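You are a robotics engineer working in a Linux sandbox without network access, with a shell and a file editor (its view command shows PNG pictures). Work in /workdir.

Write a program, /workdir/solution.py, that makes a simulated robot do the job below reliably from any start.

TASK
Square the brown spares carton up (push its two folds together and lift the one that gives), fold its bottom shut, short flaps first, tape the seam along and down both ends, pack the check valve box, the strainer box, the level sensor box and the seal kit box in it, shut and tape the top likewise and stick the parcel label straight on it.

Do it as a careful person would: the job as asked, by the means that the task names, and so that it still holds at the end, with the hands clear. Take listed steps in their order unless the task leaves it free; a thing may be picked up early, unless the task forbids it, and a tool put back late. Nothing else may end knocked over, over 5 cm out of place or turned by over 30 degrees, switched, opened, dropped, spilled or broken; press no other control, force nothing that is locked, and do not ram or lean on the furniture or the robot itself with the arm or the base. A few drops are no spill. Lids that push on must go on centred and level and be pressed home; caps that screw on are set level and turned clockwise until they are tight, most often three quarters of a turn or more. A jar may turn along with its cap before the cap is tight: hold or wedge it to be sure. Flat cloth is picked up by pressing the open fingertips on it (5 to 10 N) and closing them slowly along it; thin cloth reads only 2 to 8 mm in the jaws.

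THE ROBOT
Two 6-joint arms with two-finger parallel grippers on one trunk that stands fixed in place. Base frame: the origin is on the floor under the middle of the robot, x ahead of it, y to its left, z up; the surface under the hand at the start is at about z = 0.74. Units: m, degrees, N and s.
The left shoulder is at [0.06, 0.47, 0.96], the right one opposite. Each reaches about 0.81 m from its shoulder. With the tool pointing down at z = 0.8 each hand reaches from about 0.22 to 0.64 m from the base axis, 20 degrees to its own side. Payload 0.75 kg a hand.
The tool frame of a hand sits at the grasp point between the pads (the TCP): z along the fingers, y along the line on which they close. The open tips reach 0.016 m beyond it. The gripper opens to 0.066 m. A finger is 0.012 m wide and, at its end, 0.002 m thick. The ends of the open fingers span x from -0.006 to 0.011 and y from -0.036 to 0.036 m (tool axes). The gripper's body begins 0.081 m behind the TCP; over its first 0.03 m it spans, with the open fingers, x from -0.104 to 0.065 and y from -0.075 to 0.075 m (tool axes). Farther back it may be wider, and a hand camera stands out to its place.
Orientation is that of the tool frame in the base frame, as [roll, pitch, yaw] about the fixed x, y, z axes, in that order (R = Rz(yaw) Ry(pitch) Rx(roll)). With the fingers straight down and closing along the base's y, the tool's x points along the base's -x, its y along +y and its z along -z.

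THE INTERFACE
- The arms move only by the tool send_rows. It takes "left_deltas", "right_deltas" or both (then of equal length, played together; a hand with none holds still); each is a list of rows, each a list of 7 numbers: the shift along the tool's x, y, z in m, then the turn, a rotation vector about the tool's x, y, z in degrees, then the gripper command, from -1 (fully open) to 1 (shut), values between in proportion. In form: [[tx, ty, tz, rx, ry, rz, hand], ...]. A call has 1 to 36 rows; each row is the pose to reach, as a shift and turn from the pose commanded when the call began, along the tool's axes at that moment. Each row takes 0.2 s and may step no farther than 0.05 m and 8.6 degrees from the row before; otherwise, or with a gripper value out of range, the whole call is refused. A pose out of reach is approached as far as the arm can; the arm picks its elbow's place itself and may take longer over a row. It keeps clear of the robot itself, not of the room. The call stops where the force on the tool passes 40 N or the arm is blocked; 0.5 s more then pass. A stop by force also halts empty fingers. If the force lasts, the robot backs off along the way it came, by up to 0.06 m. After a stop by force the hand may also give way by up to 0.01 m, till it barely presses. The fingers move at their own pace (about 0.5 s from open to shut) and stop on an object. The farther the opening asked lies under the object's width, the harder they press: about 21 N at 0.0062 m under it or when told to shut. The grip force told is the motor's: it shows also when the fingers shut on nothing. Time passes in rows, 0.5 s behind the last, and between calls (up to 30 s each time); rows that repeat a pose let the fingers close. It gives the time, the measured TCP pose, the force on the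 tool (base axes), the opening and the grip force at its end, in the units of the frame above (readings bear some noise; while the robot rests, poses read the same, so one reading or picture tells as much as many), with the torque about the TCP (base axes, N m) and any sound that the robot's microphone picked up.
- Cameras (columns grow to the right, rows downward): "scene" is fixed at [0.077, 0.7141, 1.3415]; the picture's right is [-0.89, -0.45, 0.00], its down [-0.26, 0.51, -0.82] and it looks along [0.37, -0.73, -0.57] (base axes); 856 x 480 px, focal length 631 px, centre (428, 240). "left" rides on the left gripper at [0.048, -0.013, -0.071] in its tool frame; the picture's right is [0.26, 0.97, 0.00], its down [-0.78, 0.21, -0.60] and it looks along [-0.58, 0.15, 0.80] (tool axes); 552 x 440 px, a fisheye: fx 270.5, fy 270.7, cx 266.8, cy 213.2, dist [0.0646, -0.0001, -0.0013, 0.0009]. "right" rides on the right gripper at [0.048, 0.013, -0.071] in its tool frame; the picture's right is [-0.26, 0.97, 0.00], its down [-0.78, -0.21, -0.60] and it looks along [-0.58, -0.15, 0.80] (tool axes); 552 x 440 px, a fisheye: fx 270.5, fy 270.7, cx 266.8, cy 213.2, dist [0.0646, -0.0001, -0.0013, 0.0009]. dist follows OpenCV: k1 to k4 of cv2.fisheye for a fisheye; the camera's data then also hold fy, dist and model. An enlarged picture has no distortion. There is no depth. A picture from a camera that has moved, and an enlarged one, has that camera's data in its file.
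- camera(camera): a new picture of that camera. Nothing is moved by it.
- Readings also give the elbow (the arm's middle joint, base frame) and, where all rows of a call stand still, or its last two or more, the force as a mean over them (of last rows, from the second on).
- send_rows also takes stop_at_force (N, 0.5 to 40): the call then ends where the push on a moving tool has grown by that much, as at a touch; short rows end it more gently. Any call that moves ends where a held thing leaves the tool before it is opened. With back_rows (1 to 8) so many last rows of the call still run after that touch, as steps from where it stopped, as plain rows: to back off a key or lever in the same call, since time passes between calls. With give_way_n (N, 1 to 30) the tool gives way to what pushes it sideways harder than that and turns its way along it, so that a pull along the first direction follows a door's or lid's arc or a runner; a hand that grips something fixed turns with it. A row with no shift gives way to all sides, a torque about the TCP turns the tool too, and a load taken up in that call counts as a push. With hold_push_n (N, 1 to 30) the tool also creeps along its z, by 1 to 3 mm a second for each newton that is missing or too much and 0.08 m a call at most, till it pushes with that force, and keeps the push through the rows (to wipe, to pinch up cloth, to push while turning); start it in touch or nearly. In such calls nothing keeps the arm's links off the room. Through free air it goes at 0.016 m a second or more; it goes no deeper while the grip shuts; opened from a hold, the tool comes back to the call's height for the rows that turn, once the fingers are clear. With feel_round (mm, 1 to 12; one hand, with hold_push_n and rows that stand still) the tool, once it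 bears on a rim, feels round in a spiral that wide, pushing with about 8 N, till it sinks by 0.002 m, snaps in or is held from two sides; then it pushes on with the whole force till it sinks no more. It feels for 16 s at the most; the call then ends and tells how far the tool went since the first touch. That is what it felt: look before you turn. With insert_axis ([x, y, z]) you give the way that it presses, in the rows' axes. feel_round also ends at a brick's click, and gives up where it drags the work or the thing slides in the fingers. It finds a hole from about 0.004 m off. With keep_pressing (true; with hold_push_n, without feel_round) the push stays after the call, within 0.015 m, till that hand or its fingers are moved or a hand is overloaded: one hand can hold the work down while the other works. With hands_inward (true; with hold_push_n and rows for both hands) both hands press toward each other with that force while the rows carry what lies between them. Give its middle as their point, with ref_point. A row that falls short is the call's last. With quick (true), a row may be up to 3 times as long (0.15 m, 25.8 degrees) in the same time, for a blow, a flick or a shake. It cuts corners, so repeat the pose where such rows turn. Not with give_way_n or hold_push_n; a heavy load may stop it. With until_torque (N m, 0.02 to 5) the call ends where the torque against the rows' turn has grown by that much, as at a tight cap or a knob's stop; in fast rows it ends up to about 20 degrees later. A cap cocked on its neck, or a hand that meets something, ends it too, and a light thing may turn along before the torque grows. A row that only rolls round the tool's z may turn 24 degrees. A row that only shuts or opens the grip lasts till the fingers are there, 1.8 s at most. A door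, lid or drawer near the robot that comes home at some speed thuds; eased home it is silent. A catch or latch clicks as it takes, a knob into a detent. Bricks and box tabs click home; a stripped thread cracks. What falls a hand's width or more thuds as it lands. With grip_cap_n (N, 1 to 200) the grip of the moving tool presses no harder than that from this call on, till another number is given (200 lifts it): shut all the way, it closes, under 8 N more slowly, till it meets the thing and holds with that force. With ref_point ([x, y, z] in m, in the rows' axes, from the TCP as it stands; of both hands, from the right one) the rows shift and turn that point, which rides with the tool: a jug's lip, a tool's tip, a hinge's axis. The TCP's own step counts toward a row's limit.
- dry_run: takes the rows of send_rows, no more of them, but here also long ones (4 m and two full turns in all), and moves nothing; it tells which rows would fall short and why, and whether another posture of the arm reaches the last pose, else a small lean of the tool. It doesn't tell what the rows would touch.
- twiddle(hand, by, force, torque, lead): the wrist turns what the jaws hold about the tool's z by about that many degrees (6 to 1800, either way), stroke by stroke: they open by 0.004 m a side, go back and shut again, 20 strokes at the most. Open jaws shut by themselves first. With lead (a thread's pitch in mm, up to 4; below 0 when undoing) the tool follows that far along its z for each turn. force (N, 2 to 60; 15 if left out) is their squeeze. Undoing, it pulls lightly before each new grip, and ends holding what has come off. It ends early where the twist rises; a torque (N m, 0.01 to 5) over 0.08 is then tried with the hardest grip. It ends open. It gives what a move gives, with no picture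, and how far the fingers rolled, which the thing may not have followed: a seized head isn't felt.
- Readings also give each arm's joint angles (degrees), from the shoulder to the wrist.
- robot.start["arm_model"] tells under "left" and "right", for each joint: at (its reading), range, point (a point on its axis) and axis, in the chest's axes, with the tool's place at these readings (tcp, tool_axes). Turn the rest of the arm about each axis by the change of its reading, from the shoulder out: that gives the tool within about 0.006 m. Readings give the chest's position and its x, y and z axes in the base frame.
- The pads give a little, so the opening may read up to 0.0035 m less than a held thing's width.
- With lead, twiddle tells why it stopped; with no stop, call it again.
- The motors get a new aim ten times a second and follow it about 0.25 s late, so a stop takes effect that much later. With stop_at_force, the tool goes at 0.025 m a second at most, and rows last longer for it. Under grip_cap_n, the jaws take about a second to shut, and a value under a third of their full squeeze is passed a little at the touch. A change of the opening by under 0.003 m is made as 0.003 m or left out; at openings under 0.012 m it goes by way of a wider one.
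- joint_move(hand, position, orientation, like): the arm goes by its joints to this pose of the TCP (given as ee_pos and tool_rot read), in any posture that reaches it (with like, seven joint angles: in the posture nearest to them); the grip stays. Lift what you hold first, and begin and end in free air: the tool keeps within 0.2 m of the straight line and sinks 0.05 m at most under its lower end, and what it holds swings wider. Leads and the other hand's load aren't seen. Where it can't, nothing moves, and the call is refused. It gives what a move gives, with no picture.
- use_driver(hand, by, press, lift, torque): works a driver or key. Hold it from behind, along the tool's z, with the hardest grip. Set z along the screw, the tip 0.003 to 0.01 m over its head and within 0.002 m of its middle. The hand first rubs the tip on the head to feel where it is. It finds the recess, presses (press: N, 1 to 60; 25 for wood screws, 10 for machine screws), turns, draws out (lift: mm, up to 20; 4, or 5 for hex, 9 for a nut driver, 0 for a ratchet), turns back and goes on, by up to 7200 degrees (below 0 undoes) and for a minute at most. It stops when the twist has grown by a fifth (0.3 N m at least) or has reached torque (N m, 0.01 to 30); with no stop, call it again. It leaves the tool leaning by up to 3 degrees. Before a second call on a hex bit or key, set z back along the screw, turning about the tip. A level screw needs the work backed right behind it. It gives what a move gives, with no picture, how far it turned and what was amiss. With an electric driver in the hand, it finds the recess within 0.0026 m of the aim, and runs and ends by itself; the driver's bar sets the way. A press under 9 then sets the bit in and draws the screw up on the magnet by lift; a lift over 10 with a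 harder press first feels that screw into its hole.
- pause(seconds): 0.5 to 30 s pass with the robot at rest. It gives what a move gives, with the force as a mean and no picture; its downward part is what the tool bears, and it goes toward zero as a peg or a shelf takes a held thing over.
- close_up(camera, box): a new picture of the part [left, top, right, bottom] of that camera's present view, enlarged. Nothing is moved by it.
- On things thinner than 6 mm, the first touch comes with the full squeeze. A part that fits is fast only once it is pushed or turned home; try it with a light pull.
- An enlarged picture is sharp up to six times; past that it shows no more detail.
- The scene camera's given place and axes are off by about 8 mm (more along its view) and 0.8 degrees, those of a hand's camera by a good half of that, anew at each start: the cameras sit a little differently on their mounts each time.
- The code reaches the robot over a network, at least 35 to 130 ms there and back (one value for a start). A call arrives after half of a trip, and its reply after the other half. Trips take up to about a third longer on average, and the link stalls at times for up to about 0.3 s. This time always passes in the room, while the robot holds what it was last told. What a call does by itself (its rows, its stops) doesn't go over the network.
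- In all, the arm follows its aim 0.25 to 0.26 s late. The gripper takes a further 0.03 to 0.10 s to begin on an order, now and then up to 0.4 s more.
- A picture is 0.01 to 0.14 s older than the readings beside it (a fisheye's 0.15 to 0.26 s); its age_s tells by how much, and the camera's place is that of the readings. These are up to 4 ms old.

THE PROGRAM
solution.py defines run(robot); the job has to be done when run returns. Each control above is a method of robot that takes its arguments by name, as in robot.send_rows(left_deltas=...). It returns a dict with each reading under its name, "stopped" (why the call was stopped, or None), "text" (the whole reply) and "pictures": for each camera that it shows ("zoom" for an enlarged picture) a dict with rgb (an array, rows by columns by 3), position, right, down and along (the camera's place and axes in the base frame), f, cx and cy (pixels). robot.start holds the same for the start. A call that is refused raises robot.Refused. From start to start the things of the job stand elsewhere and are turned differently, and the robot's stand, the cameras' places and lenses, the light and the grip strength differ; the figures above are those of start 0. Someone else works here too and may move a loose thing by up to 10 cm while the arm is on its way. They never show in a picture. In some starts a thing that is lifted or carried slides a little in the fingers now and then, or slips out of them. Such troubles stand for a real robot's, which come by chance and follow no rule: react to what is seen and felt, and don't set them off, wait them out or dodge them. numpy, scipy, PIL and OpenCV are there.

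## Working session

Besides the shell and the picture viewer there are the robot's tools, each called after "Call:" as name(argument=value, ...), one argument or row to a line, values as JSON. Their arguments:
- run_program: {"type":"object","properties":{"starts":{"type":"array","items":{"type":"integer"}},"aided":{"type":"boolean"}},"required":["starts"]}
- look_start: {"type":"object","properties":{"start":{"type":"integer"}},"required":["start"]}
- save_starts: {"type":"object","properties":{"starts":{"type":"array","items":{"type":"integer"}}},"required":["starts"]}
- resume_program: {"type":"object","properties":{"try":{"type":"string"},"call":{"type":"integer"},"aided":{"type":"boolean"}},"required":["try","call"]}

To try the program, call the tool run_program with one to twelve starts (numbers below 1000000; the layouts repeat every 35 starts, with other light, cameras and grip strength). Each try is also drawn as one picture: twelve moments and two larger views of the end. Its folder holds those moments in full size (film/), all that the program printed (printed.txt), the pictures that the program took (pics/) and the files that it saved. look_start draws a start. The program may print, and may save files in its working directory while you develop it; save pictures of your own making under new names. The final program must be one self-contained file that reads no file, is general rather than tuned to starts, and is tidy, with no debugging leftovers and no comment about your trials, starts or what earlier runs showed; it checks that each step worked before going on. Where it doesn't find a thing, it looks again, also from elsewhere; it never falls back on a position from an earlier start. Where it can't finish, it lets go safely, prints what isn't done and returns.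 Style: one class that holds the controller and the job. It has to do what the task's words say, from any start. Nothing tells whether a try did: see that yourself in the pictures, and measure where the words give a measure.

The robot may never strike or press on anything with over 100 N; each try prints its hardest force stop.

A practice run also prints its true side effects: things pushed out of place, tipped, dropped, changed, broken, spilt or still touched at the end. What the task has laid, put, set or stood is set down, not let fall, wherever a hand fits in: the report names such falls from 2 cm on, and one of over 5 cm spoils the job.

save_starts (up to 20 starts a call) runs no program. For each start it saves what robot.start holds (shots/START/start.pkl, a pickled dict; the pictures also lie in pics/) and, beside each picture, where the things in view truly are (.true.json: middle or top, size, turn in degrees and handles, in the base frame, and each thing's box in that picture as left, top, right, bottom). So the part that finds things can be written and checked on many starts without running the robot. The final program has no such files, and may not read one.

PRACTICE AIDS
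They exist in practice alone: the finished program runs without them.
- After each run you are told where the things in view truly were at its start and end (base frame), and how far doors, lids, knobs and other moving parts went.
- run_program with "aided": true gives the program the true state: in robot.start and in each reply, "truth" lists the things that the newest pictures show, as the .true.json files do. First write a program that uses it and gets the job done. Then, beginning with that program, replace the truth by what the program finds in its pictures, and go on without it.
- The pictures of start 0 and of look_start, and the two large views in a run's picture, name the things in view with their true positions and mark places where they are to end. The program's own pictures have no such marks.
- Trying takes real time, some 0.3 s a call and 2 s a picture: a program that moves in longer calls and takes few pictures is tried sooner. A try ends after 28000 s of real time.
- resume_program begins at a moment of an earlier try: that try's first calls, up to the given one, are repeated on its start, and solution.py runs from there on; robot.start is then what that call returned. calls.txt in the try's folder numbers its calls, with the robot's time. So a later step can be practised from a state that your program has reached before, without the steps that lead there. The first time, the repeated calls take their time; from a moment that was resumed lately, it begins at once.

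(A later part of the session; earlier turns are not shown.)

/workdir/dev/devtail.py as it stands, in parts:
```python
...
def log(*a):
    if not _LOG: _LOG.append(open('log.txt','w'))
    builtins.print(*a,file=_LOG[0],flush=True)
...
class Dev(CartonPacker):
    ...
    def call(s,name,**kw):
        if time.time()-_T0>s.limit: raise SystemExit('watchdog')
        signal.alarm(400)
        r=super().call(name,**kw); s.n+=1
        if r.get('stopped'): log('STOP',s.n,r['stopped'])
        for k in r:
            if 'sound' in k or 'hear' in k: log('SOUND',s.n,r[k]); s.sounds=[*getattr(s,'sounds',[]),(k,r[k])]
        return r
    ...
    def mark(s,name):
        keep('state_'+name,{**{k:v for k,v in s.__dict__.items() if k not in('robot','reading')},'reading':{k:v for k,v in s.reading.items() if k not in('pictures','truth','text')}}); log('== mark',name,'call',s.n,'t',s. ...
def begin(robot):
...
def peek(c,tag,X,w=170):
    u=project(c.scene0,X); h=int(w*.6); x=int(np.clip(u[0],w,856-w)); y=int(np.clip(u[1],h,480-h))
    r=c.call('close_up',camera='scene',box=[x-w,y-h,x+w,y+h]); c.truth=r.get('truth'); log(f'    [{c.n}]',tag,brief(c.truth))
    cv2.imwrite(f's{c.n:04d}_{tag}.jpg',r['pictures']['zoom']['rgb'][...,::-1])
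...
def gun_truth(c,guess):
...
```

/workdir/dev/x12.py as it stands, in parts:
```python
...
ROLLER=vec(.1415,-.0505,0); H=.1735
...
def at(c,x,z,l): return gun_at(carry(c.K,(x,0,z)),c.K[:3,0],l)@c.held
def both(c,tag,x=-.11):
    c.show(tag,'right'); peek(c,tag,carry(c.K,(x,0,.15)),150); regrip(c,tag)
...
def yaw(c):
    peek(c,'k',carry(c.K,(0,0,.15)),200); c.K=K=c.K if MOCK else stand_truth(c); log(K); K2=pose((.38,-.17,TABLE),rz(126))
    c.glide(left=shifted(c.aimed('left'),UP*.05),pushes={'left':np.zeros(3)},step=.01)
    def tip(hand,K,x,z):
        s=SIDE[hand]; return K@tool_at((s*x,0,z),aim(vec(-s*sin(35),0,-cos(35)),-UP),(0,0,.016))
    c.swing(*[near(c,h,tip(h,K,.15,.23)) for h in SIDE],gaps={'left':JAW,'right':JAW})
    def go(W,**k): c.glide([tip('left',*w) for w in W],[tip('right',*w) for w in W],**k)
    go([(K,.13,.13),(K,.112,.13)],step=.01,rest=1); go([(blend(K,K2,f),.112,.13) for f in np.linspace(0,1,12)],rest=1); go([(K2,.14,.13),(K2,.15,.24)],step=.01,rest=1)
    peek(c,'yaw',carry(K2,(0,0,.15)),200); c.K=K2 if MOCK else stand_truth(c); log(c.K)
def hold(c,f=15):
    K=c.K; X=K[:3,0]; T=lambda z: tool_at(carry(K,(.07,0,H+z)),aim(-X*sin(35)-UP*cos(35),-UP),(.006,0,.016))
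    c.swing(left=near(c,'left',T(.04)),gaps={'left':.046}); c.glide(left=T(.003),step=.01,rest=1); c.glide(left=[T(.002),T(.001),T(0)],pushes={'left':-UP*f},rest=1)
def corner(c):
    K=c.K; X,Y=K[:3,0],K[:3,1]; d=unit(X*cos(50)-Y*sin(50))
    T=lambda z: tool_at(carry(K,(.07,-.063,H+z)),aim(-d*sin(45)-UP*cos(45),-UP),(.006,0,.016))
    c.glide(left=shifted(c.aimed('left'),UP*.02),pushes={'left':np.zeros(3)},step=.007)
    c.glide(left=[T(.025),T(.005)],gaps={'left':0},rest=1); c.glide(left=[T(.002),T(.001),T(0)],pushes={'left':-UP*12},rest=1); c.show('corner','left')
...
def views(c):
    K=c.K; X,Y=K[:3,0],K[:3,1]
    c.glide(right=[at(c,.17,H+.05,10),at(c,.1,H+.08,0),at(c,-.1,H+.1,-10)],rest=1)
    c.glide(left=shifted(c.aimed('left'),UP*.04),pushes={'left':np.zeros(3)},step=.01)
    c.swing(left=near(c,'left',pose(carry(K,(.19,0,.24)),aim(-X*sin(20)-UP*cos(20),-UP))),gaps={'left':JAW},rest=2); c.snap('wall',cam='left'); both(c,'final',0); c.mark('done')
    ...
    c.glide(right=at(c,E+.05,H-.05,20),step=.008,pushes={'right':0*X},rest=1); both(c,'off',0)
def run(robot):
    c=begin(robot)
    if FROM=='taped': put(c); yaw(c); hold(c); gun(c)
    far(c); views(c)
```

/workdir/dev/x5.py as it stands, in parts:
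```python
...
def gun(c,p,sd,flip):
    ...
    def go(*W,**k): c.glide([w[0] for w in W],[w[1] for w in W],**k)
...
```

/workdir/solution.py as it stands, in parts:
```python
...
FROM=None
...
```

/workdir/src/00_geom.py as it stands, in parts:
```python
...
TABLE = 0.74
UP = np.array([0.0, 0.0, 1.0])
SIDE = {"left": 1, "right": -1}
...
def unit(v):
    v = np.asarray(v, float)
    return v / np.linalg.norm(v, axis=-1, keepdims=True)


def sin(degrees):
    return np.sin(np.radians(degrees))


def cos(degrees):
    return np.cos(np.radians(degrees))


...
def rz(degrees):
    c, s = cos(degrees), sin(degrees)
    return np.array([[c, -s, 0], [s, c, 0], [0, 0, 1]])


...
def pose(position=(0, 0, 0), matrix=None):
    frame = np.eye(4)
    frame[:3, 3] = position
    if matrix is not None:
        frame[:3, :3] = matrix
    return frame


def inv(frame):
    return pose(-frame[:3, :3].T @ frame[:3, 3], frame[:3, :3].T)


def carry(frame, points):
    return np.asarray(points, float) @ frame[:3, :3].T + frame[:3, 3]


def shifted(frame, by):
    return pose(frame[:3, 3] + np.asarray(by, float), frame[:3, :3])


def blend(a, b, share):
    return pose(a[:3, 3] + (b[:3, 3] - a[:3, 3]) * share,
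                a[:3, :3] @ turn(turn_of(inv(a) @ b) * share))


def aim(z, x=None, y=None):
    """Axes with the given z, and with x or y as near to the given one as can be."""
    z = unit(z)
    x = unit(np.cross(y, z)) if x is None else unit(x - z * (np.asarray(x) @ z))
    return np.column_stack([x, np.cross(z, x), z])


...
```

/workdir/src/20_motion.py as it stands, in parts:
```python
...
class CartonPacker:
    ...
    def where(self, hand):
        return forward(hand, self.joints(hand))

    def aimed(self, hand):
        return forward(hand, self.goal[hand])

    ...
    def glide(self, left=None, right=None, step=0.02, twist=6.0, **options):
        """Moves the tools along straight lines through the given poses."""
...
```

```bash
cd /workdir && ./lg2 035_start14 150 | tail -50; ls runs/035_start14/*.jpg | xargs -n1 basename | tr '\n' ' '
```

```text
[[ 0.2756 -0.9613 0. 0.3902]
 [ 0.9613 0.2756 0. -0.1134]
 [ 0. 0. 1. 0.74 ]
 [ 0. 0. 0. 1. ]]
[[-0.6157 -0.788 0. 0.4078]
 [ 0.788 -0.6157 0. -0.1521]
 [ 0. 0. 1. 0.74 ]
 [ 0. 0. 0. 1. ]]
[167] shut r p=[ 0.455 -0.617 0.766] e=[ 1 -2 1] a=[-0.5 -0.4 -0.2] F=[-4 2 8] o=0.0217
hang roller [-0.062 -0. 0.231] [ 0.7 -0. -0. ]
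[177] corner l p=[ 0.415 -0.051 0.93 ] e=[-1 0 1] a=[-0.5 0.4 0.2] F=[10 -9 18] o=0.0
== mark gun call 177 t 340.9 wall 55
SOUND 179 rip
[179] top r p=[ 0.421 -0.154 1.109] e=[-2 4 -1] a=[0.4 0.3 0.3] F=[9 6 2] o=0.0217
top roller [ 0.044 -0.002 0.184] [ 0.5 -0. -0.7]
SOUND 181 rip, rip
[181] end r p=[ 0.366 -0.088 1.115] e=[-3 3 -2] a=[0.2 0.5 0.9] F=[ -6 -12 -5] o=0.0217
end roller [ 0.099 -0.001 0.185] [-2.5 -0.1 0.5]
end roller [ 0.099 -0.001 0.185] [-2.5 -0.1 0.5]
SOUND 183 rip
[183] over r p=[0.262 0.049 1.061] e=[3 0 4] a=[ 0.9 0.3 -0.3] F=[ -2 -26 -8] o=0.0217
over roller [ 0.121 -0.001 0.183] [ 0.3 0. -0.3]
[185] down r p=[0.257 0.053 1.052] e=[-1 4 11] a=[ 0.6 -0.9 0.8] F=[-3 24 12] o=0.0217
down roller [ 0.123 -0.002 0.178] [-0.9 1.3 -0.7]
[187] down r p=[0.261 0.05 1.032] e=[3 0 5] a=[ 1.6 0.1 -0.8] F=[-2 3 2] o=0.0221
down roller [0.127 0.005 0.15 ] [0.4 2.3 1.4]
[189] down r p=[0.26 0.049 1.007] e=[2 0 0] a=[ 1.3 0.3 -0.9] F=[-1 5 2] o=0.0221
down roller [0.127 0.006 0.125] [-0.1 2.6 1.2]
== mark down call 190 t 359.1 wall 72
SOUND 191 snap
[191] cut42 r p=[0.278 0.028 1.02 ] e=[ 4 0 -5] a=[ 0.6 0.5 -0.9] F=[ 1 28 -2] o=0.0222
cut42 roller [0.129 0.004 0.118] [0.8 1.9 2.4]
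[193] cut34 r p=[0.292 0.014 1.032] e=[ 5 1 -3] a=[ 0.1 0.2 -0.7] F=[ 1 26 1] o=0.0222
cut34 roller [0.132 0.002 0.118] [0.5 1.9 2.1]
[195] cut26 r p=[ 0.301 -0.002 1.043] e=[1 3 1] a=[ 0.7 -0.1 -0.4] F=[ 3 25 4] o=0.0222
cut26 roller [ 0.141 -0. 0.121] [0.8 1.4 2.4]
[197] cut18 r p=[ 0.314 -0.021 1.054] e=[0 2 8] a=[ 2. -0.1 -0.8] F=[ 1 22 7] o=0.0222
cut18 roller [0.151 0.001 0.126] [2.2 1.8 2.9]
[199] off r p=[0.293 0.006 1.052] e=[0 1 1] a=[0.7 0.6 0. ] F=[ -4 -20 -10] o=0.0223
off roller [0.174 0.005 0.125] [0.4 1.9 2.5]
[204] final r p=[ 0.517 -0.28 1.194] e=[2 1 2] a=[ 0. -0.4 -0. ] F=[-14 -2 -14] o=0.0221
final roller [-0.097 0.007 0.276] [2.6 1.6 0.9]
== mark done call 205 t 377.8 wall 91
s0151_k.jpg s0157_yaw.jpg s0164_g.jpg s0168_shut.jpg s0173_hang.jpg s0174_hang.jpg s0180_top.jpg s0182_end.jpg s0184_over.jpg s0186_down.jpg s0188_down.jpg s0190_down.jpg s0192_cut42.jpg s0194_cut34.jpg s0196_cut26.jpg s0198_cut18.jpg s0200_off.jpg s0204_wall.jpg s0205_final.jpg 
```

```bash
cd /workdir && ./mt 035_start14 3 0.8 184 188 190 192 200 204
```

```text
(no output)
```

View /workdir/tmp/m.png

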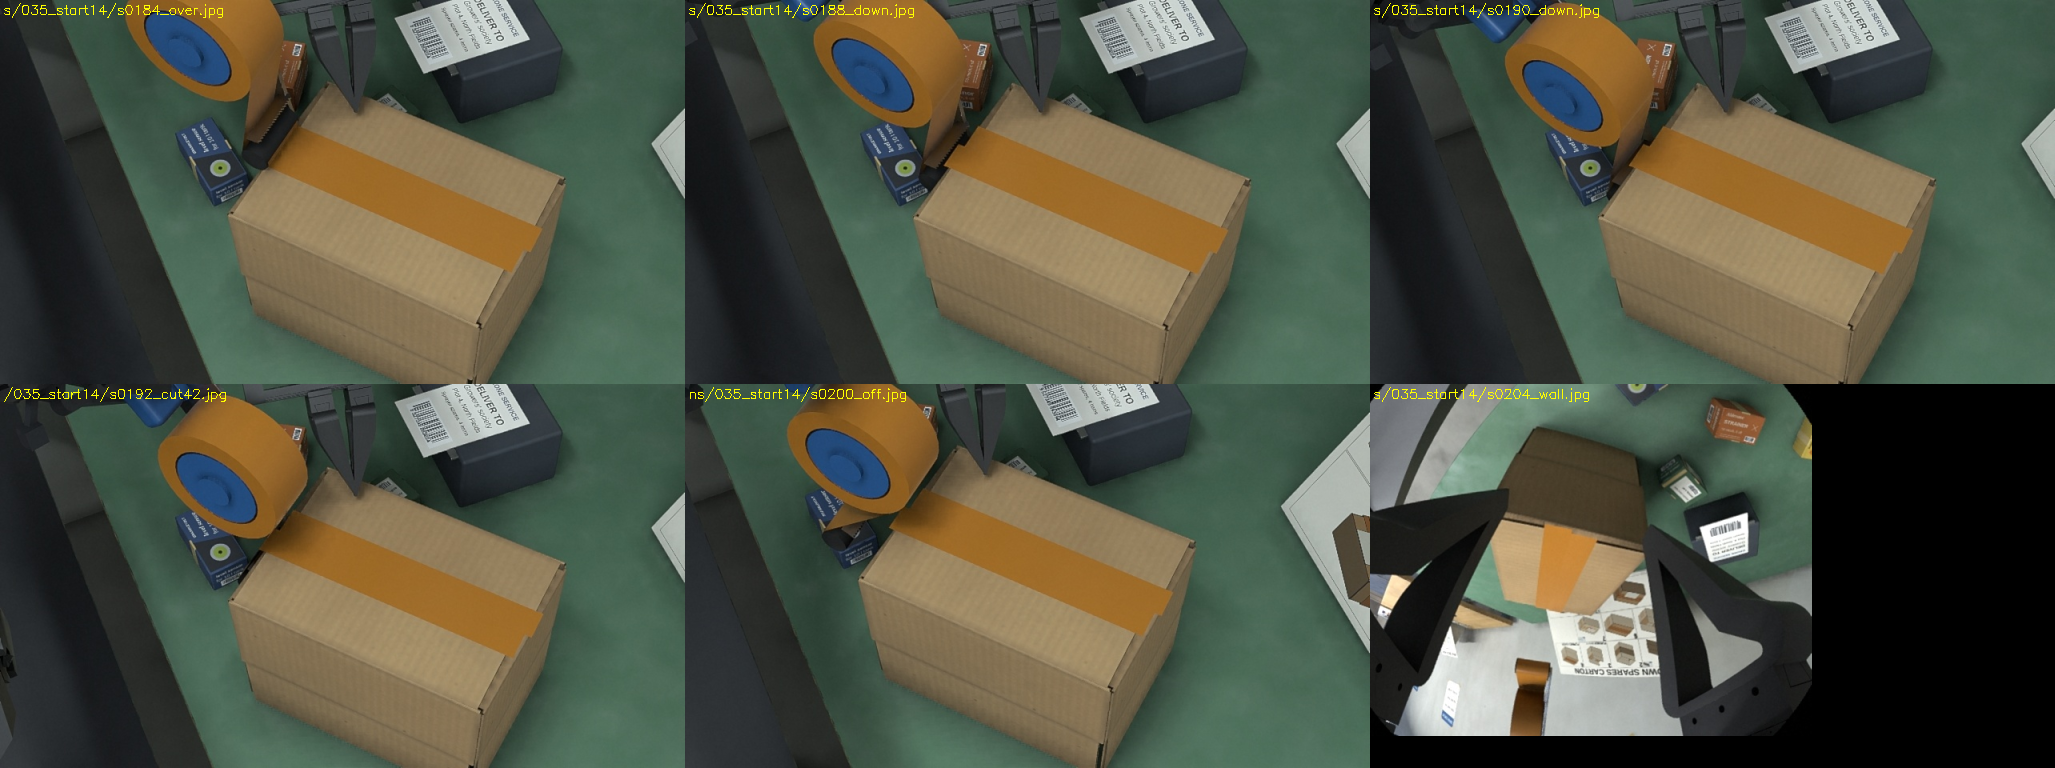

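```bash
cd /workdir && python3 - <<'EOF'
s=open('dev/x12.py').read()
s=s[:s.index("def run(robot):")]
s+='''
def run(robot):
    c=begin(robot); K=c.K; X=K[:3,0]; c.sounds=[]; z=.05
    for L,f in ((52,5),(52,7),(60,5),(60,7),(68,5),(68,8)):
        c.glide(right=at(c,E+r,H-z,L),twist=3,pushes={'right':-X*f-UP*(L-52)*0},rest=1); z+=.006
        c.glide(right=at(c,E+r,H-z,L),step=.002,rest=2); both(c,f'L{L}f{f}',.05)
        if c.sounds: break
    c.glide(right=at(c,E+r,H-z-.015,L),step=.003,rest=2); both(c,'more',.05)
    c.glide(right=at(c,E+r+.004,H-z-.015,36),twist=3,pushes={'right':-X*3},rest=2); both(c,'cut',.05)
    c.glide(right=at(c,E+.05,H-.05,20),step=.008,pushes={'right':0*X},rest=1); views(c)
'''
open('dev/x13.py','w').write(s)
EOF
./mk dev/x13.py 035_start14 down && timeout 120 python3 dev/mock.py 14
```

```text
resume call 190
14 ok t=34
```

Call:
resume_program(
  try="035_start14",
  call=190,
  aided=true,
)

```text
start 14: the program crashed; ended at 380 s after 24 calls; force stops 2, the hardest at 40 N; side effects: pk gun is still touched; picture: runs/036_start14/film.png
truly, at the start (base frame, m): brown spares carton middle [0.417, -0.181, 0.742], turned -88.0 degrees; check valve box middle [0.47, 0.027, 0.757], turned -165.0 degrees; brown spares carton inside top [0.375, -0.183, 0.818], turned -88.0 degrees; strainer box middle [0.405, 0.126, 0.76], turned 55.0 degrees; level sensor box middle [0.302, 0.059, 0.755], turned 96.0 degrees; seal kit box middle [0.488, 0.253, 0.754], turned 151.0 degrees; parcel label middle [0.577, 0.062, 0.815], turned -93.0 degrees; brown spares carton left bottom flap middle [0.333, -0.149, 0.748], turned to 0.0 degrees (shut 90.0, open 0.0); brown spares carton left wall middle [0.415, -0.146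, 0.748], turned to 2.0 degrees (shut 90.0, open 0.0); brown spares carton front bottom flap middle [0.33, -0.185, 0.742], turned to 0.0 degrees (shut 90.0, open 0.0); brown spares carton left top flap middle [0.498, -0.143, 0.748], turned to 0.0 degrees (shut 90.0, open 0.0); brown spares carton front top flap middle [0.503, -0.178, 0.742], turned to 0.0 degrees (shut 90.0, open 0.0); brown spares carton back bottom flap middle [0.336, -0.334, 0.751], turned to 0.0 degrees (shut 90.0, open 0.0); brown spares carton back wall middle [0.422, -0.331, 0.751], turned to 178.0 degrees (shut 90.0, open 0.0); brown spares carton back top flap middle [0.508, -0.328, 0.751], turned to 0.0 degrees (shut 90.0, open 0.0); label feeder middle [0.603, 0.061, 0.777], turned -93.0 degrees
truly, at the end (base frame, m): brown spares carton middle [0.351, -0.198, 0.864], turned -50.0 degrees; check valve box middle [0.47, 0.027, 0.757], turned -165.0 degrees; brown spares carton inside top [0.41, -0.148, 0.906], turned -50.0 degrees; strainer box middle [0.405, 0.127, 0.76], turned 55.0 degrees; level sensor box middle [0.302, 0.059, 0.755], turned 96.0 degrees; seal kit box middle [0.488, 0.253, 0.754], turned 151.0 degrees; parcel label middle [0.577, 0.062, 0.815], turned -93.0 degrees; brown spares carton left bottom flap middle [0.363, -0.095, 0.908], turned to 90.0 degrees (shut 90.0, open 0.0); blue tape gun middle [0.277, 0.023, 0.895], turned -56.0 degrees; brown spares carton back bottom flap middle [0.443, -0.128, 0.912], turned to 90.3 degrees (shut 90.0, open 0.0); brown spares carton left wall middle [0.34, -0.064, 0.864], turned to 87.8 degrees (shut 90.0, open 0.0); brown spares carton back wall middle [0.472, -0.103, 0.864], turned to 92.2 degrees (shut 90.0, open 0.0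); brown spares carton front bottom flap middle [0.38, -0.173, 0.912], turned to 90.1 degrees (shut 90.0, open 0.0); brown spares carton right bottom flap middle [0.46, -0.206, 0.908], turned to 90.0 degrees (shut 90.0, open 0.0); brown spares carton left top flap middle [0.341, -0.065, 0.782], turned to 1.5 degrees (shut 90.0, open 0.0); brown spares carton back top flap middle [0.473, -0.103, 0.778], turned to -0.6 degrees (shut 90.0, open 0.0)
truly, parts that move: brown spares carton left bottom flap turns from 90 (shut) to 0 (open) degrees: 0 at the start, 0 to 90 on the way, 90 at the end; brown spares carton left wall turns from 90 (shut) to 0 (open) degrees: 2 at the start, 2 to 87.8 on the way, 87.8 at the end; brown spares carton front bottom flap turns from 90 (shut) to 0 (open) degrees: 0 at the start, 0 to 90.3 on the way, 90.1 at the end; brown spares carton left top flap turns from 90 (shut) to 0 (open) degrees: 0 at the start, 0 to 3.8 on the way, 1.5 at the end; brown spares carton front top flap turns from 90 (shut) to 0 (open) degrees: 0 at the start, 0 to 0 on the way, 0 at the end; brown spares carton back bottom flap turns from 90 (shut) to 0 (open) degrees: 0 at the start, 0 to 90.3 on the way, 90.3 at the end; brown spares carton back wall turns from 90 (shut) to 0 (open) degrees: 178 at the start, 92.2 to 178 on the way, 92.2 at the end; brown spares carton back top flap turns from 90 (shut) to 0 (open) degrees: 0 at the start, -1 to 0.3 on the way, -0.6 at the end
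Traceback (most recent call last):
  File "solution.py", line 561, in run
    c.glide(right=at(c,E+.05,H-.05,20),step=.008,pushes={'right':0*X},rest=1); views(c)
                                                                               ~~~~~^^^
  File "solution.py", line 538, in views
    c.glide(right=[at(c,.17,H+.05,10),at(c,.1,H+.08,0),at(c,-.1,H+.1,-10)],rest=1)
    ~~~~~~~^^^^^^^^^^^^^^^^^^^^^^^^^^^^^^^^^^^^^^^^^^^^^^^^^^^^^^^^^^^^^^^^^^^^^^^
  File "solution.py", line 358, in glide
    return self.follow({hand: path[1:] for hand, path in paths.items()}, **options)
           ~~~~~~~~~~~^^^^^^^^^^^^^^^^^^^^^^^^^^^^^^^^^^^^^^^^^^^^^^^^^^^^^^^^^^^^^
  File "solution.py", line 324, in follow
    if not self.send({hand: steps[hand][first:first + 36] for hand in paths}, options):
           ~~~~~~~~~^^^^^^^^^^^^^^^^^^^^^^^^^^^^^^^^^^^^^^^^^^^^^^^^^^^^^^^^^^^^^^^^^^
  File "solution.py", line 333, in send
    reply = self.call("send_rows", **rows, **options)
  File "solution.py", line 436, in call
    r=super().call(name,**kw); s.n+=1
  File "solution.py", line 252, in call
    reply = getattr(self.robot, name)(**arguments)
Refused: row 1 steps farther than a row can; nothing moved
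```

```bash
cd /workdir && ./lg2 036_start14 150 | tail -50; ./mt 036_start14 4 0.6
```

```text
[192] L52f5 r p=[0.264 0.048 1.002] e=[ 6 -1 1] a=[ 0.8 0.4 -1.3] F=[-3 -4 -2] o=0.0223
L52f5 roller [0.127 0.003 0.118] [1.7 1.4 3.1]
[195] L52f7 r p=[0.27 0.045 0.994] e=[12 -4 -1] a=[ 1. 0.2 -2.1] F=[-2 11 2] o=0.0229
L52f7 roller [ 0.129 -0. 0.105] [1. 1. 5.6]
[198] L60f5 r p=[0.254 0.061 0.972] e=[ 8 -3 2] a=[ 0.9 0.2 -1.7] F=[-2 5 0] o=0.0229
L60f5 roller [0.127 0.004 0.102] [0.6 1.5 4.9]
[201] L60f7 r p=[0.256 0.061 0.963] e=[ 9 -3 -1] a=[ 0.8 0.1 -1.8] F=[ -5 -22 -3] o=0.0229
L60f7 roller [0.127 0.002 0.093] [1. 1.1 5.2]
[204] L68f5 r p=[0.244 0.075 0.939] e=[ 7 -1 2] a=[ 0.9 0.2 -1.1] F=[ -1 -15 -1] o=0.0229
L68f5 roller [0.128 0.002 0.089] [0.9 1.5 5.3]
[207] L68f8 r p=[0.246 0.075 0.934] e=[ 9 -2 3] a=[ 1.7 -0. -1.4] F=[-5 -4 0] o=0.0229
L68f8 roller [0.126 0.002 0.084] [0.3 1.8 4.7]
SOUND 209 snap
[209] more r p=[0.246 0.073 0.917] e=[ 9 -3 1] a=[ 1.8 -0. -1.6] F=[-4 10 1] o=0.0229
more roller [0.126 0.002 0.065] [0.4 1.7 5.3]
STOP 211 stopped in row 3 (right hand): the force on the tool passed its limit at 40 N (the readings are from after the stop); the commanded pose is n
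[211] cut r p=[0.248 0.068 0.906] e=[0 0 0] a=[0. 0. 0.] F=[ 0 -32 -1] o=0.0229
cut roller [0.125 0.005 0.048] [1.3 1.6 5.4]
STOP 213 stopped in row 3 (right hand): the force on the tool passed its limit at 40 N (the readings are from after the stop); the commanded pose is n
```

View /workdir/tmp/m.png

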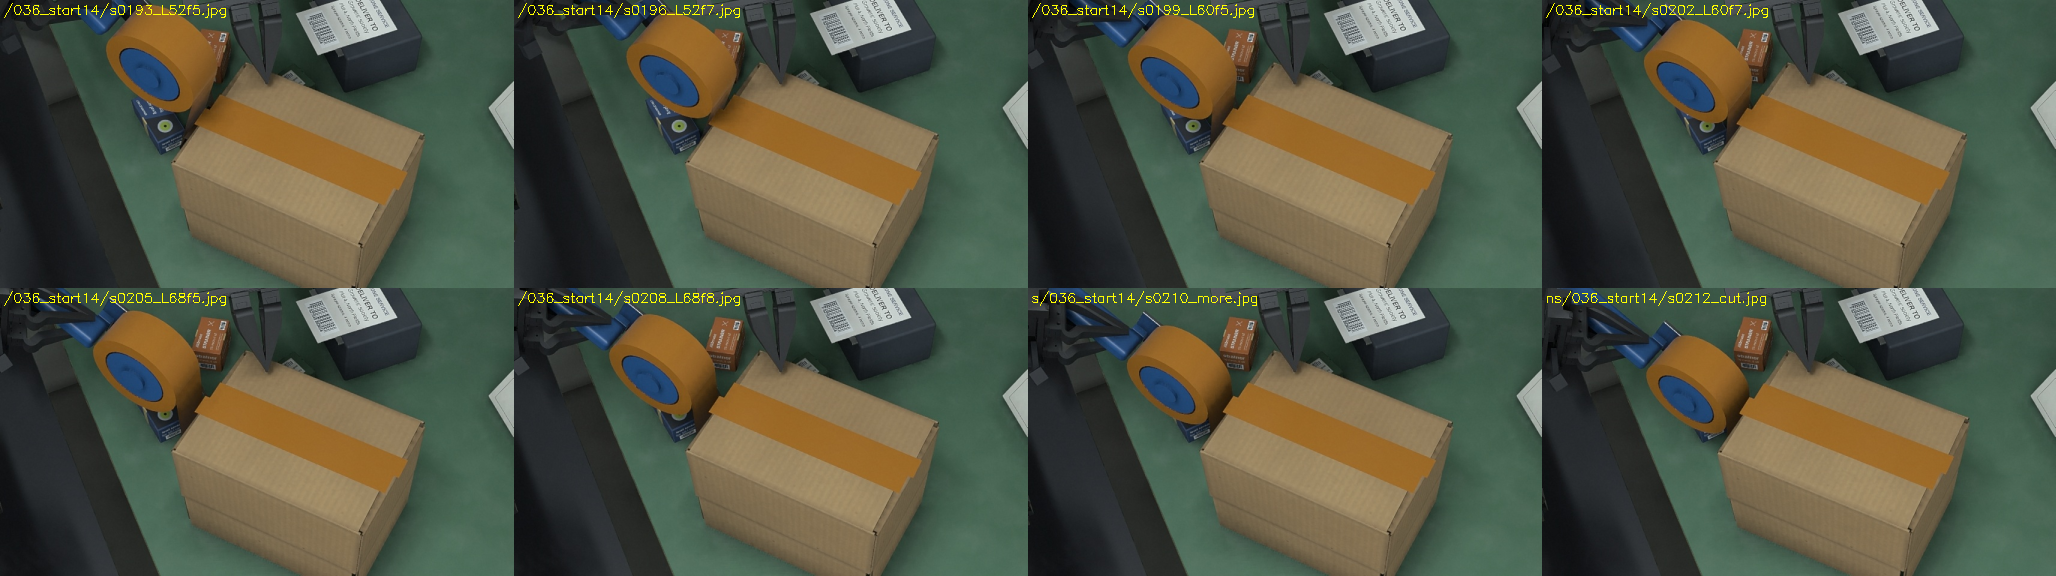

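```bash
cd /workdir && python3 - <<'EOF'
s=open('dev/x12.py').read()
s=s[:s.index("def run(robot):")]
s+='''
def state(c,tag):
    r_=c.call('close_up',camera='scene',box=[300,100,500,220]) if 0 else None
    peek(c,tag,carry(c.K,(0,0,.2)),170)
    if MOCK: return
    G=inv(c.K)@gun_truth(c,c.where('right')@inv(c.held)); e=1000*(c.where('right')-c.aimed('right'))[:3,3]@c.K[:3,:3]
    log(tag,'roller',(1000*carry(G,ROLLER)).round(),'lean %.1f'%np.degrees(np.arctan2(-G[0,0],-G[2,0])),'side %.1f yaw %.1f'%(np.degrees(np.arcsin(G[2,2])),np.degrees(np.arcsin(G[0,2]))),'e',e.round(),c.sounds); 
def run(robot):
    c=begin(robot); K=c.K; X=K[:3,0]
    for leans in (range(-34,-5,4),range(42,10,-4)):
        x=-.08; c.glide(right=[at(c,x,H+r+.04,leans[0]),at(c,x,H+r+.005,leans[0])],step=.012,rest=1); c.sounds=[]
        for l in leans:
            x+=.004; c.glide(right=at(c,x,H+r,l),step=.002,pushes={'right':5*(-UP-X*np.tan(np.radians(l-10))*.6)},rest=2); state(c,f'l{l}')
            if c.sounds: break
        c.glide(right=[at(c,x,H+r+.03,0),at(c,x,H+r+.14,0)],pushes={'right':0*X},rest=1); log(c.sounds)
    c.sounds=[]; x=-.1
    c.glide(right=at(c,x,H+r+.005,0),step=.012,rest=1)
    for dx,z,f in ((.005,0,6),(.02,0,6),(.003,.012,0),(.04,.012,0),(.003,0,6),(.02,0,6),(.02,0,6),(.02,0,6),(.02,0,6),(.02,0,6),(.02,0,6)):
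        x+=dx; c.sounds=[]; c.glide(right=at(c,x,H+r+z,0),step=.004,pushes={'right':-UP*f},rest=1); state(c,f'f{f}')
'''
open('dev/x13.py','w').write(s)
EOF
./mk dev/x13.py 035_start14 gun && timeout 120 python3 dev/mock.py 14
```

```text
resume call 177
14 ok t=73
```

Call:
resume_program(
  try="035_start14",
  call=177,
  aided=true,
)

```text
start 14: the program ran to its end; ended at 394 s after 39 calls; force stops 0; side effects: pk carton back bottom is still touched; pk gun is still touched; picture: runs/037_start14/film.png
truly, at the start (base frame, m): brown spares carton middle [0.417, -0.181, 0.742], turned -88.0 degrees; check valve box middle [0.47, 0.027, 0.757], turned -165.0 degrees; brown spares carton inside top [0.375, -0.183, 0.818], turned -88.0 degrees; strainer box middle [0.405, 0.126, 0.76], turned 55.0 degrees; level sensor box middle [0.302, 0.059, 0.755], turned 96.0 degrees; seal kit box middle [0.488, 0.253, 0.754], turned 151.0 degrees; parcel label middle [0.577, 0.062, 0.815], turned -93.0 degrees; brown spares carton left bottom flap middle [0.333, -0.149, 0.748], turned to 0.0 degrees (shut 90.0, open 0.0); brown spares carton left wall middle [0.415, -0.146, 0.748], turned to 2.0 degrees (shut 90.0, open 0.0); brown spares carton front bottom flap middle [0.33, -0.185, 0.742], turned to 0.0 degrees (shut 90.0, open 0.0); brown spares carton left top flap middle [0.498, -0.143, 0.748], turned to 0.0 degrees (shut 90.0, open 0.0); brown spares carton front top flap middle [0.503, -0.178, 0.742], turned to 0.0 degrees (shut 90.0, open 0.0); brown spares carton back bottom flap middle [0.336, -0.334, 0.751], turned to 0.0 degrees (shut 90.0, open 0.0); brown spares carton back wall middle [0.422, -0.331, 0.751], turned to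 178.0 degrees (shut 90.0, open 0.0); brown spares carton back top flap middle [0.508, -0.328, 0.751], turned to 0.0 degrees (shut 90.0, open 0.0); label feeder middle [0.603, 0.061, 0.777], turned -93.0 degrees
truly, at the end (base frame, m): brown spares carton middle [0.345, -0.193, 0.864], turned -52.0 degrees; check valve box middle [0.47, 0.027, 0.757], turned -165.0 degrees; brown spares carton inside top [0.406, -0.146, 0.906], turned -52.0 degrees; strainer box middle [0.405, 0.127, 0.76], turned 55.0 degrees; level sensor box middle [0.302, 0.059, 0.755], turned 96.0 degrees; seal kit box middle [0.488, 0.253, 0.754], turned 151.0 degrees; parcel label middle [0.577, 0.062, 0.815], turned -93.0 degrees; brown spares carton left bottom flap middle [0.361, -0.091, 0.908], turned to 90.0 degrees (shut 90.0, open 0.0); blue tape gun middle [0.385, -0.119, 1.067], turned 170.0 degrees; brown spares carton back bottom flap middle [0.44, -0.126, 0.912], turned to 90.3 degrees (shut 90.0, open 0.0); brown spares carton left wall middle [0.339, -0.06, 0.864], turned to 87.7 degrees (shut 90.0, open 0.0); brown spares carton back wall middle [0.47, -0.103, 0.864], turned to 92.3 degrees (shut 90.0, open 0.0); brown spares carton front bottom flap middle [0.375, -0.169, 0.912], turned to 90.1 degrees (shut 90.0, open 0.0); brown spares carton right bottom flap middle [0.454, -0.205, 0.908], turned to 90.0 degrees (shut 90.0, open 0.0); brown spares carton right wall middle [0.476, -0.236, 0.864], turned to 87.7 degrees (shut 90.0, open 0.0); brown spares carton front top flap middle [0.346, -0.193, 0.778], turned to 0.9 degrees (shut 90.0, open 0.0)
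truly, parts that move: brown spares carton left bottom flap turns from 90 (shut) to 0 (open) degrees: 0 at the start, 0 to 90 on the way, 90 at the end; brown spares carton left wall turns from 90 (shut) to 0 (open) degrees: 2 at the start, 2 to 87.8 on the way, 87.7 at the end; brown spares carton front bottom flap turns from 90 (shut) to 0 (open) degrees: 0 at the start, 0 to 90.3 on the way, 90.1 at the end; brown spares carton left top flap turns from 90 (shut) to 0 (open) degrees: 0 at the start, 0 to 0 on the way, -0 at the end; brown spares carton front top flap turns from 90 (shut) to 0 (open) degrees: 0 at the start, 0 to 0.9 on the way, 0.9 at the end; brown spares carton back bottom flap turns from 90 (shut) to 0 (open) degrees: 0 at the start, 0 to 90.3 on the way, 90.3 at the end; brown spares carton back wall turns from 90 (shut) to 0 (open) degrees: 178 at the start, 92.2 to 178 on the way, 92.3 at the end; brown spares carton back top flap turns from 90 (shut) to 0 (open) degrees: 0 at the start, 0 to 0.3 on the way, 0.3 at the end
```

```bash
cd /workdir && ./lg2 037_start14 150 | sed "s/('heard', //g" | tail -60
```

```text
l-34 roller [-68. -3. 185.] lean -34.1 side 0.0 yaw -0.1 e [ 6. -3. -3.] []
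l-30 roller [-63. -2. 185.] lean -30.4 side 0.1 yaw -0.3 e [ 6. -3. -4.] []
l-26 roller [-60. -3. 186.] lean -26.8 side 0.1 yaw -0.1 e [ 5. -3. -3.] []
SOUND 185 rip
l-22 roller [-55. -3. 186.] lean -23.4 side -0.0 yaw 0.0 e [ 4. -3. -4.] ['rip')]
SOUND 187 snap
['rip'), 'snap')]
l42 roller [-81. -2. 187.] lean 42.0 side -1.0 yaw 2.0 e [-1. -1. -6.] []
SOUND 191 rip
l38 roller [-82. -0. 185.] lean 39.0 side 0.0 yaw 1.7 e [-3. -1. -8.] ['rip')]
SOUND 193 snap
['rip'), 'snap')]
SOUND 195 rip
f6 roller [-96. -3. 185.] lean 0.0 side 0.0 yaw 2.4 e [ 0. -1. -2.] ['rip')]
SOUND 197 rip
f6 roller [-76. -4. 186.] lean -0.1 side 0.0 yaw 5.0 e [-1. -1. -1.] ['rip')]
f0 roller [-72. -3. 199.] lean -0.4 side -0.1 yaw 0.9 e [ 0. -2. -0.] []
f0 roller [-31. -3. 197.] lean -0.4 side 0.1 yaw 0.0 e [ 1. -3. -2.] []
SOUND 203 rip
f6 roller [-29. -1. 186.] lean -0.2 side 0.1 yaw -0.0 e [ 1. -1. -1.] ['rip')]
SOUND 205 rip
f6 roller [-11. -3. 185.] lean 0.0 side 0.0 yaw 2.4 e [-1. -0. -1.] ['rip')]
f6 roller [ 10. -2. 185.] lean 0.0 side 0.0 yaw 2.4 e [-1. 0. -0.] []
f6 roller [ 33. -2. 186.] lean -0.7 side 0.1 yaw 2.9 e [ 1. 1. -1.] []
SOUND 211 rip
f6 roller [ 49. -3. 185.] lean 0.0 side 0.0 yaw 2.4 e [-0. 0. -1.] ['rip')]
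SOUND 213 rip
f6 roller [ 68. -4. 185.] lean 0.0 side 0.0 yaw 2.4 e [-1. -1. -1.] ['rip')]
SOUND 215 rip
f6 roller [ 91. -4. 185.] lean 0.0 side 0.0 yaw 2.4 e [ 0. -2. -1.] ['rip')]
```

```bash
cd /workdir
python3 - <<'EOF'
s=open('dev/x13.py').read()
s=s[:s.index("def run(robot):")]
s=s.replace("K2=pose((.38,-.17,TABLE),rz(126))","K2=pose((.395,-.185,TABLE),rz(130))")
s=s.replace("go([(blend(K,K2,f),.112,.13) for f in np.linspace(0,1,12)],rest=1); go([(K2,.14,.13),(K2,.15,.24)],step=.01,rest=1)",
"""sq=lambda F,f:{h:-SIDE[h]*f*F[:3,0] for h in SIDE}; go([(K,.1125,.13),(K,.112,.13)],pushes=sq(K,4),rest=1)
    for a in (0,1,2): go([(blend(K,K2,(a+f)/3),.112,.13) for f in np.linspace(.25,1,4)],pushes=sq(blend(K,K2,(a+1)/3),4))
    go([(K2,.113,.13),(K2,.114,.13)],pushes=sq(K2,0)); go([(K2,.14,.13),(K2,.15,.24)],step=.01,rest=1)""")
s=s.replace("d=unit(X*cos(50)-Y*sin(50))","d=unit(X*cos(38)-Y*sin(38))").replace("aim(-d*sin(45)-UP*cos(45),-UP),(.006,0,.016))\n    c.glide(left=shifted(c.aimed('left'),UP*.02)","aim(-d*sin(52)-UP*cos(52),-UP),(.006,0,.016))\n    c.glide(left=shifted(c.aimed('left'),UP*.02)")
s=s.replace("peek(c,tag,carry(c.K,(0,0,.2)),170)","peek(c,tag,carry(c.K,(0,0,.2)),230)")
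s+='''
def run(robot):
    c=begin(robot)
    if FROM=='taped': put(c); yaw(c); hold(c); gun(c)
    K=c.K; X=K[:3,0]; c.sounds=[]
    c.glide(right=[at(c,-.15,H+.03,-30),at(c,-.14,H-.04,-46)],step=.012,rest=1); z=.04
    for l in (-46,-50,-54,-58,-62,-66):
        z-=.002; c.glide(right=at(c,-E-r,H-z,l),step=.002,pushes={'right':X*4-UP*1.5},rest=2); state(c,f'l{l}')
        if c.sounds: break
    c.glide(right=at(c,-E-r,H-.045,l),step=.003,rest=1); state(c,'back'); c.glide(right=at(c,-E-r,H-.06,l),step=.003,rest=1); state(c,'back'); c.sounds=[]
    c.glide(right=at(c,-E-r,H-.002,l),step=.004,pushes={'right':X*4},rest=1); state(c,'up'); c.sounds=[]
    c.glide(right=[at(c,-E-r*cos(a),H+r*sin(a),l+(-5-l)*a/90) for a in range(0,91,10)],pushes={'right':-UP*5+X*1},rest=1); state(c,'corner'); c.sounds=[]
    c.glide(right=[at(c,0,H+r,0),at(c,E-.005,H+r,25)],step=.008,twist=3,pushes={'right':-UP*6},rest=1); state(c,'end'); c.sounds=[]; c.mark('end')
    c.glide(right=[at(c,E+r*sin(a),H+r*cos(a),25+a/90*35) for a in range(0,91,10)],pushes={'right':-UP*2-X*3},rest=1); state(c,'over'); z=.005
    for l in (60,64,68,72,76):
        c.sounds=[]; z+=.006; c.glide(right=at(c,E+r,H-z,l),step=.002,twist=2,pushes={'right':-UP*2-X*4},rest=2); state(c,f'l{l}')
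        if c.sounds: break
    c.sounds=[]; c.glide(right=at(c,E+r,H-.06,l),step=.004,rest=1); state(c,'down')
    c.glide(right=[at(c,E+r,H-.06,45),at(c,E+r+.004,H-.062,34)],twist=3,pushes={'right':-X*2},rest=2); state(c,'cut')
    c.glide(right=at(c,E+.05,H-.05,20),step=.008,pushes={'right':0*X},rest=1); views(c)
'''
open('dev/x14.py','w').write(s)
EOF
./mk dev/x14.py 032_start14 taped && timeout 120 python3 dev/mock.py 14
```

```text
resume call 143
14 ok t=153
```

Call:
resume_program(
  try="032_start14",
  call=143,
  aided=true,
)

```text
start 14: the program ran to its end; ended at 405 s after 71 calls; force stops 0; side effects: pk gun is still touched; picture: runs/038_start14/film.png
truly, at the start (base frame, m): brown spares carton middle [0.417, -0.181, 0.742], turned -88.0 degrees; check valve box middle [0.47, 0.027, 0.757], turned -165.0 degrees; brown spares carton inside top [0.375, -0.183, 0.818], turned -88.0 degrees; strainer box middle [0.405, 0.126, 0.76], turned 55.0 degrees; level sensor box middle [0.302, 0.059, 0.755], turned 96.0 degrees; seal kit box middle [0.488, 0.253, 0.754], turned 151.0 degrees; parcel label middle [0.577, 0.062, 0.815], turned -93.0 degrees; brown spares carton left bottom flap middle [0.333, -0.149, 0.748], turned to 0.0 degrees (shut 90.0, open 0.0); brown spares carton left wall middle [0.415, -0.146, 0.748], turned to 2.0 degrees (shut 90.0, open 0.0); brown spares carton front bottom flap middle [0.33, -0.185, 0.742], turned to 0.0 degrees (shut 90.0, open 0.0); brown spares carton left top flap middle [0.498, -0.143, 0.748], turned to 0.0 degrees (shut 90.0, open 0.0); brown spares carton front top flap middle [0.503, -0.178, 0.742], turned to 0.0 degrees (shut 90.0, open 0.0); brown spares carton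 back bottom flap middle [0.336, -0.334, 0.751], turned to 0.0 degrees (shut 90.0, open 0.0); brown spares carton back wall middle [0.422, -0.331, 0.751], turned to 178.0 degrees (shut 90.0, open 0.0); brown spares carton back top flap middle [0.508, -0.328, 0.751], turned to 0.0 degrees (shut 90.0, open 0.0); label feeder middle [0.603, 0.061, 0.777], turned -93.0 degrees
truly, at the end (base frame, m): brown spares carton middle [0.292, -0.16, 0.864], turned -73.0 degrees; check valve box middle [0.47, 0.027, 0.757], turned -165.0 degrees; brown spares carton inside top [0.366, -0.138, 0.906], turned -73.0 degrees; strainer box middle [0.405, 0.127, 0.76], turned 55.0 degrees; level sensor box middle [0.302, 0.059, 0.755], turned 96.0 degrees; seal kit box middle [0.488, 0.253, 0.754], turned 151.0 degrees; parcel label middle [0.577, 0.062, 0.815], turned -93.0 degrees; blue tape gun middle [0.526, -0.305, 1.15], turned -153.0 degrees; brown spares carton left bottom flap middle [0.344, -0.07, 0.908], turned to 89.7 degrees (shut 90.0, open 0.0); brown spares carton left wall middle [0.334, -0.033, 0.864], turned to 87.8 degrees (shut 90.0, open 0.0); brown spares carton front bottom flap middle [0.329, -0.149, 0.912], turned to 89.9 degrees (shut 90.0, open 0.0); brown spares carton back bottom flap middle [0.404, -0.132, 0.912], turned to 89.9 degrees (shut 90.0, open 0.0); brown spares carton left top flap middle [0.334, -0.033, 0.782], turned to -0.0 degrees (shut 90.0, open 0.0); brown spares carton back wall middle [0.441, -0.121, 0.864], turned to 92.2 degrees (shut 90.0, open 0.0); brown spares carton front top flap middle [0.293, -0.16, 0.778], turned to 1.0 degrees (shut 90.0, open 0.0); label feeder middle [0.603, 0.061, 0.777], turned -93.0 degrees
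truly, parts that move: brown spares carton left bottom flap turns from 90 (shut) to 0 (open) degrees: 0 at the start, 0 to 90 on the way, 89.7 at the end; brown spares carton left wall turns from 90 (shut) to 0 (open) degrees: 2 at the start, 2 to 87.8 on the way, 87.8 at the end; brown spares carton front bottom flap turns from 90 (shut) to 0 (open) degrees: 0 at the start, 0 to 90.3 on the way, 89.9 at the end; brown spares carton left top flap turns from 90 (shut) to 0 (open) degrees: 0 at the start, 0 to 0 on the way, -0 at the end; brown spares carton front top flap turns from 90 (shut) to 0 (open) degrees: 0 at the start, 0 to 1.4 on the way, 1 at the end; brown spares carton back bottom flap turns from 90 (shut) to 0 (open) degrees: 0 at the start, 0 to 90.2 on the way, 89.9 at the end; brown spares carton back wall turns from 90 (shut) to 0 (open) degrees: 178 at the start, 92.2 to 178 on the way, 92.2 at the end; brown spares carton back top flap turns from 90 (shut) to 0 (open) degrees: 0 at the start, -2 to 0.7 on the way, -0.9 at the end
```

```bash
cd /workdir && ./lg2 038_start14 150 | sed "s/('heard', //g" | tail -60;  ls runs/038_start14/*.jpg | xargs -n1 basename | tr '\n' ' '
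```

```text
[[ 0.2756 -0.9613 0. 0.3902]
 [ 0.9613 0.2756 0. -0.1134]
 [ 0. 0. 1. 0.74 ]
 [ 0. 0. 0. 1. ]]
[[-0.6428 -0.766 0. 0.4323]
 [ 0.766 -0.6428 0. -0.154 ]
 [ 0. 0. 1. 0.74 ]
 [ 0. 0. 0. 1. ]]
[170] shut r p=[ 0.455 -0.614 0.765] e=[1 1 0] a=[-0.1 -0.4 0.3] F=[-5 1 6] o=0.0217
hang roller [-0.061 0.003 0.23 ] [-2.4 0.5 -0.2]
[178] corner l p=[ 0.434 -0.051 0.929] e=[-1 0 1] a=[-0.3 0.2 0.2] F=[10 -9 17] o=0.0
== mark gun call 178 t 341.5 wall 54
SOUND 180 rip
l-46 roller [-123. 3. 124.] lean -42.8 side -2.0 yaw -3.2 e [ 4. -2. -7.] ['rip')]
back roller [-122. 4. 119.] lean -42.5 side -3.0 yaw -4.4 e [ 5. -2. -3.] ['rip')]
back roller [-123. 2. 106.] lean -42.2 side -3.0 yaw -4.3 e [ 6. -2. 0.] ['rip')]
up roller [-119. 6. 157.] lean -42.8 side -1.9 yaw -4.3 e [ 6. -3. -9.] []
corner roller [-120. 7. 172.] lean -2.5 side 1.9 yaw 0.1 e [ 1. 1. -12.] []
SOUND 190 snap
end roller [112. 76. 193.] lean 25.1 side 22.1 yaw 9.1 e [ 2. 2. -12.] ['snap')]
== mark end call 192 t 369.6 wall 80
over roller [128. 73. 189.] lean 59.7 side 12.0 yaw 21.1 e [-8. -3. -3.] []
l60 roller [122. 72. 188.] lean 62.0 side 12.0 yaw 20.8 e [-9. -4. 2.] []
l64 roller [119. 73. 189.] lean 67.3 side 10.0 yaw 22.8 e [-12. -5. 6.] []
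l68 roller [120. 77. 189.] lean 73.3 side 10.0 yaw 24.0 e [-11. -4. 6.] []
l72 roller [123. 80. 187.] lean 78.5 side 9.0 yaw 26.1 e [-11. -6. 6.] []
l76 roller [125. 85. 187.] lean 85.3 side 8.0 yaw 27.9 e [-10. -5. 4.] []
down roller [127. 94. 189.] lean 93.1 side 10.0 yaw 31.0 e [-10. -5. 8.] []
cut roller [152. 128. 170.] lean 33.6 side 37.0 yaw 23.1 e [-6. -2. 5.] []
[213] final r p=[ 0.549 -0.278 1.19 ] e=[ 0 0 -2] a=[-0.3 0.1 0. ] F=[-13 -1 -12] o=0.0217
final roller [-0.108 0.103 0.3 ] [ 0.9 32.4 -0.9]
== mark done call 214 t 405.1 wall 111
s0151_k.jpg s0161_yaw.jpg s0167_g.jpg s0171_shut.jpg s0174_hang.jpg s0175_hang.jpg s0181_l-46.jpg s0183_back.jpg s0185_back.jpg s0187_up.jpg s0189_corner.jpg s0192_end.jpg s0194_over.jpg s0196_l60.jpg s0198_l64.jpg s0200_l68.jpg s0202_l72.jpg s0204_l76.jpg s0206_down.jpg s0208_cut.jpg s0213_wall.jpg s0214_final.jpg 
```

```bash
cd /workdir && ./mt 038_start14 2 1.0 187 189 192 214
```

```text
(no output)
```

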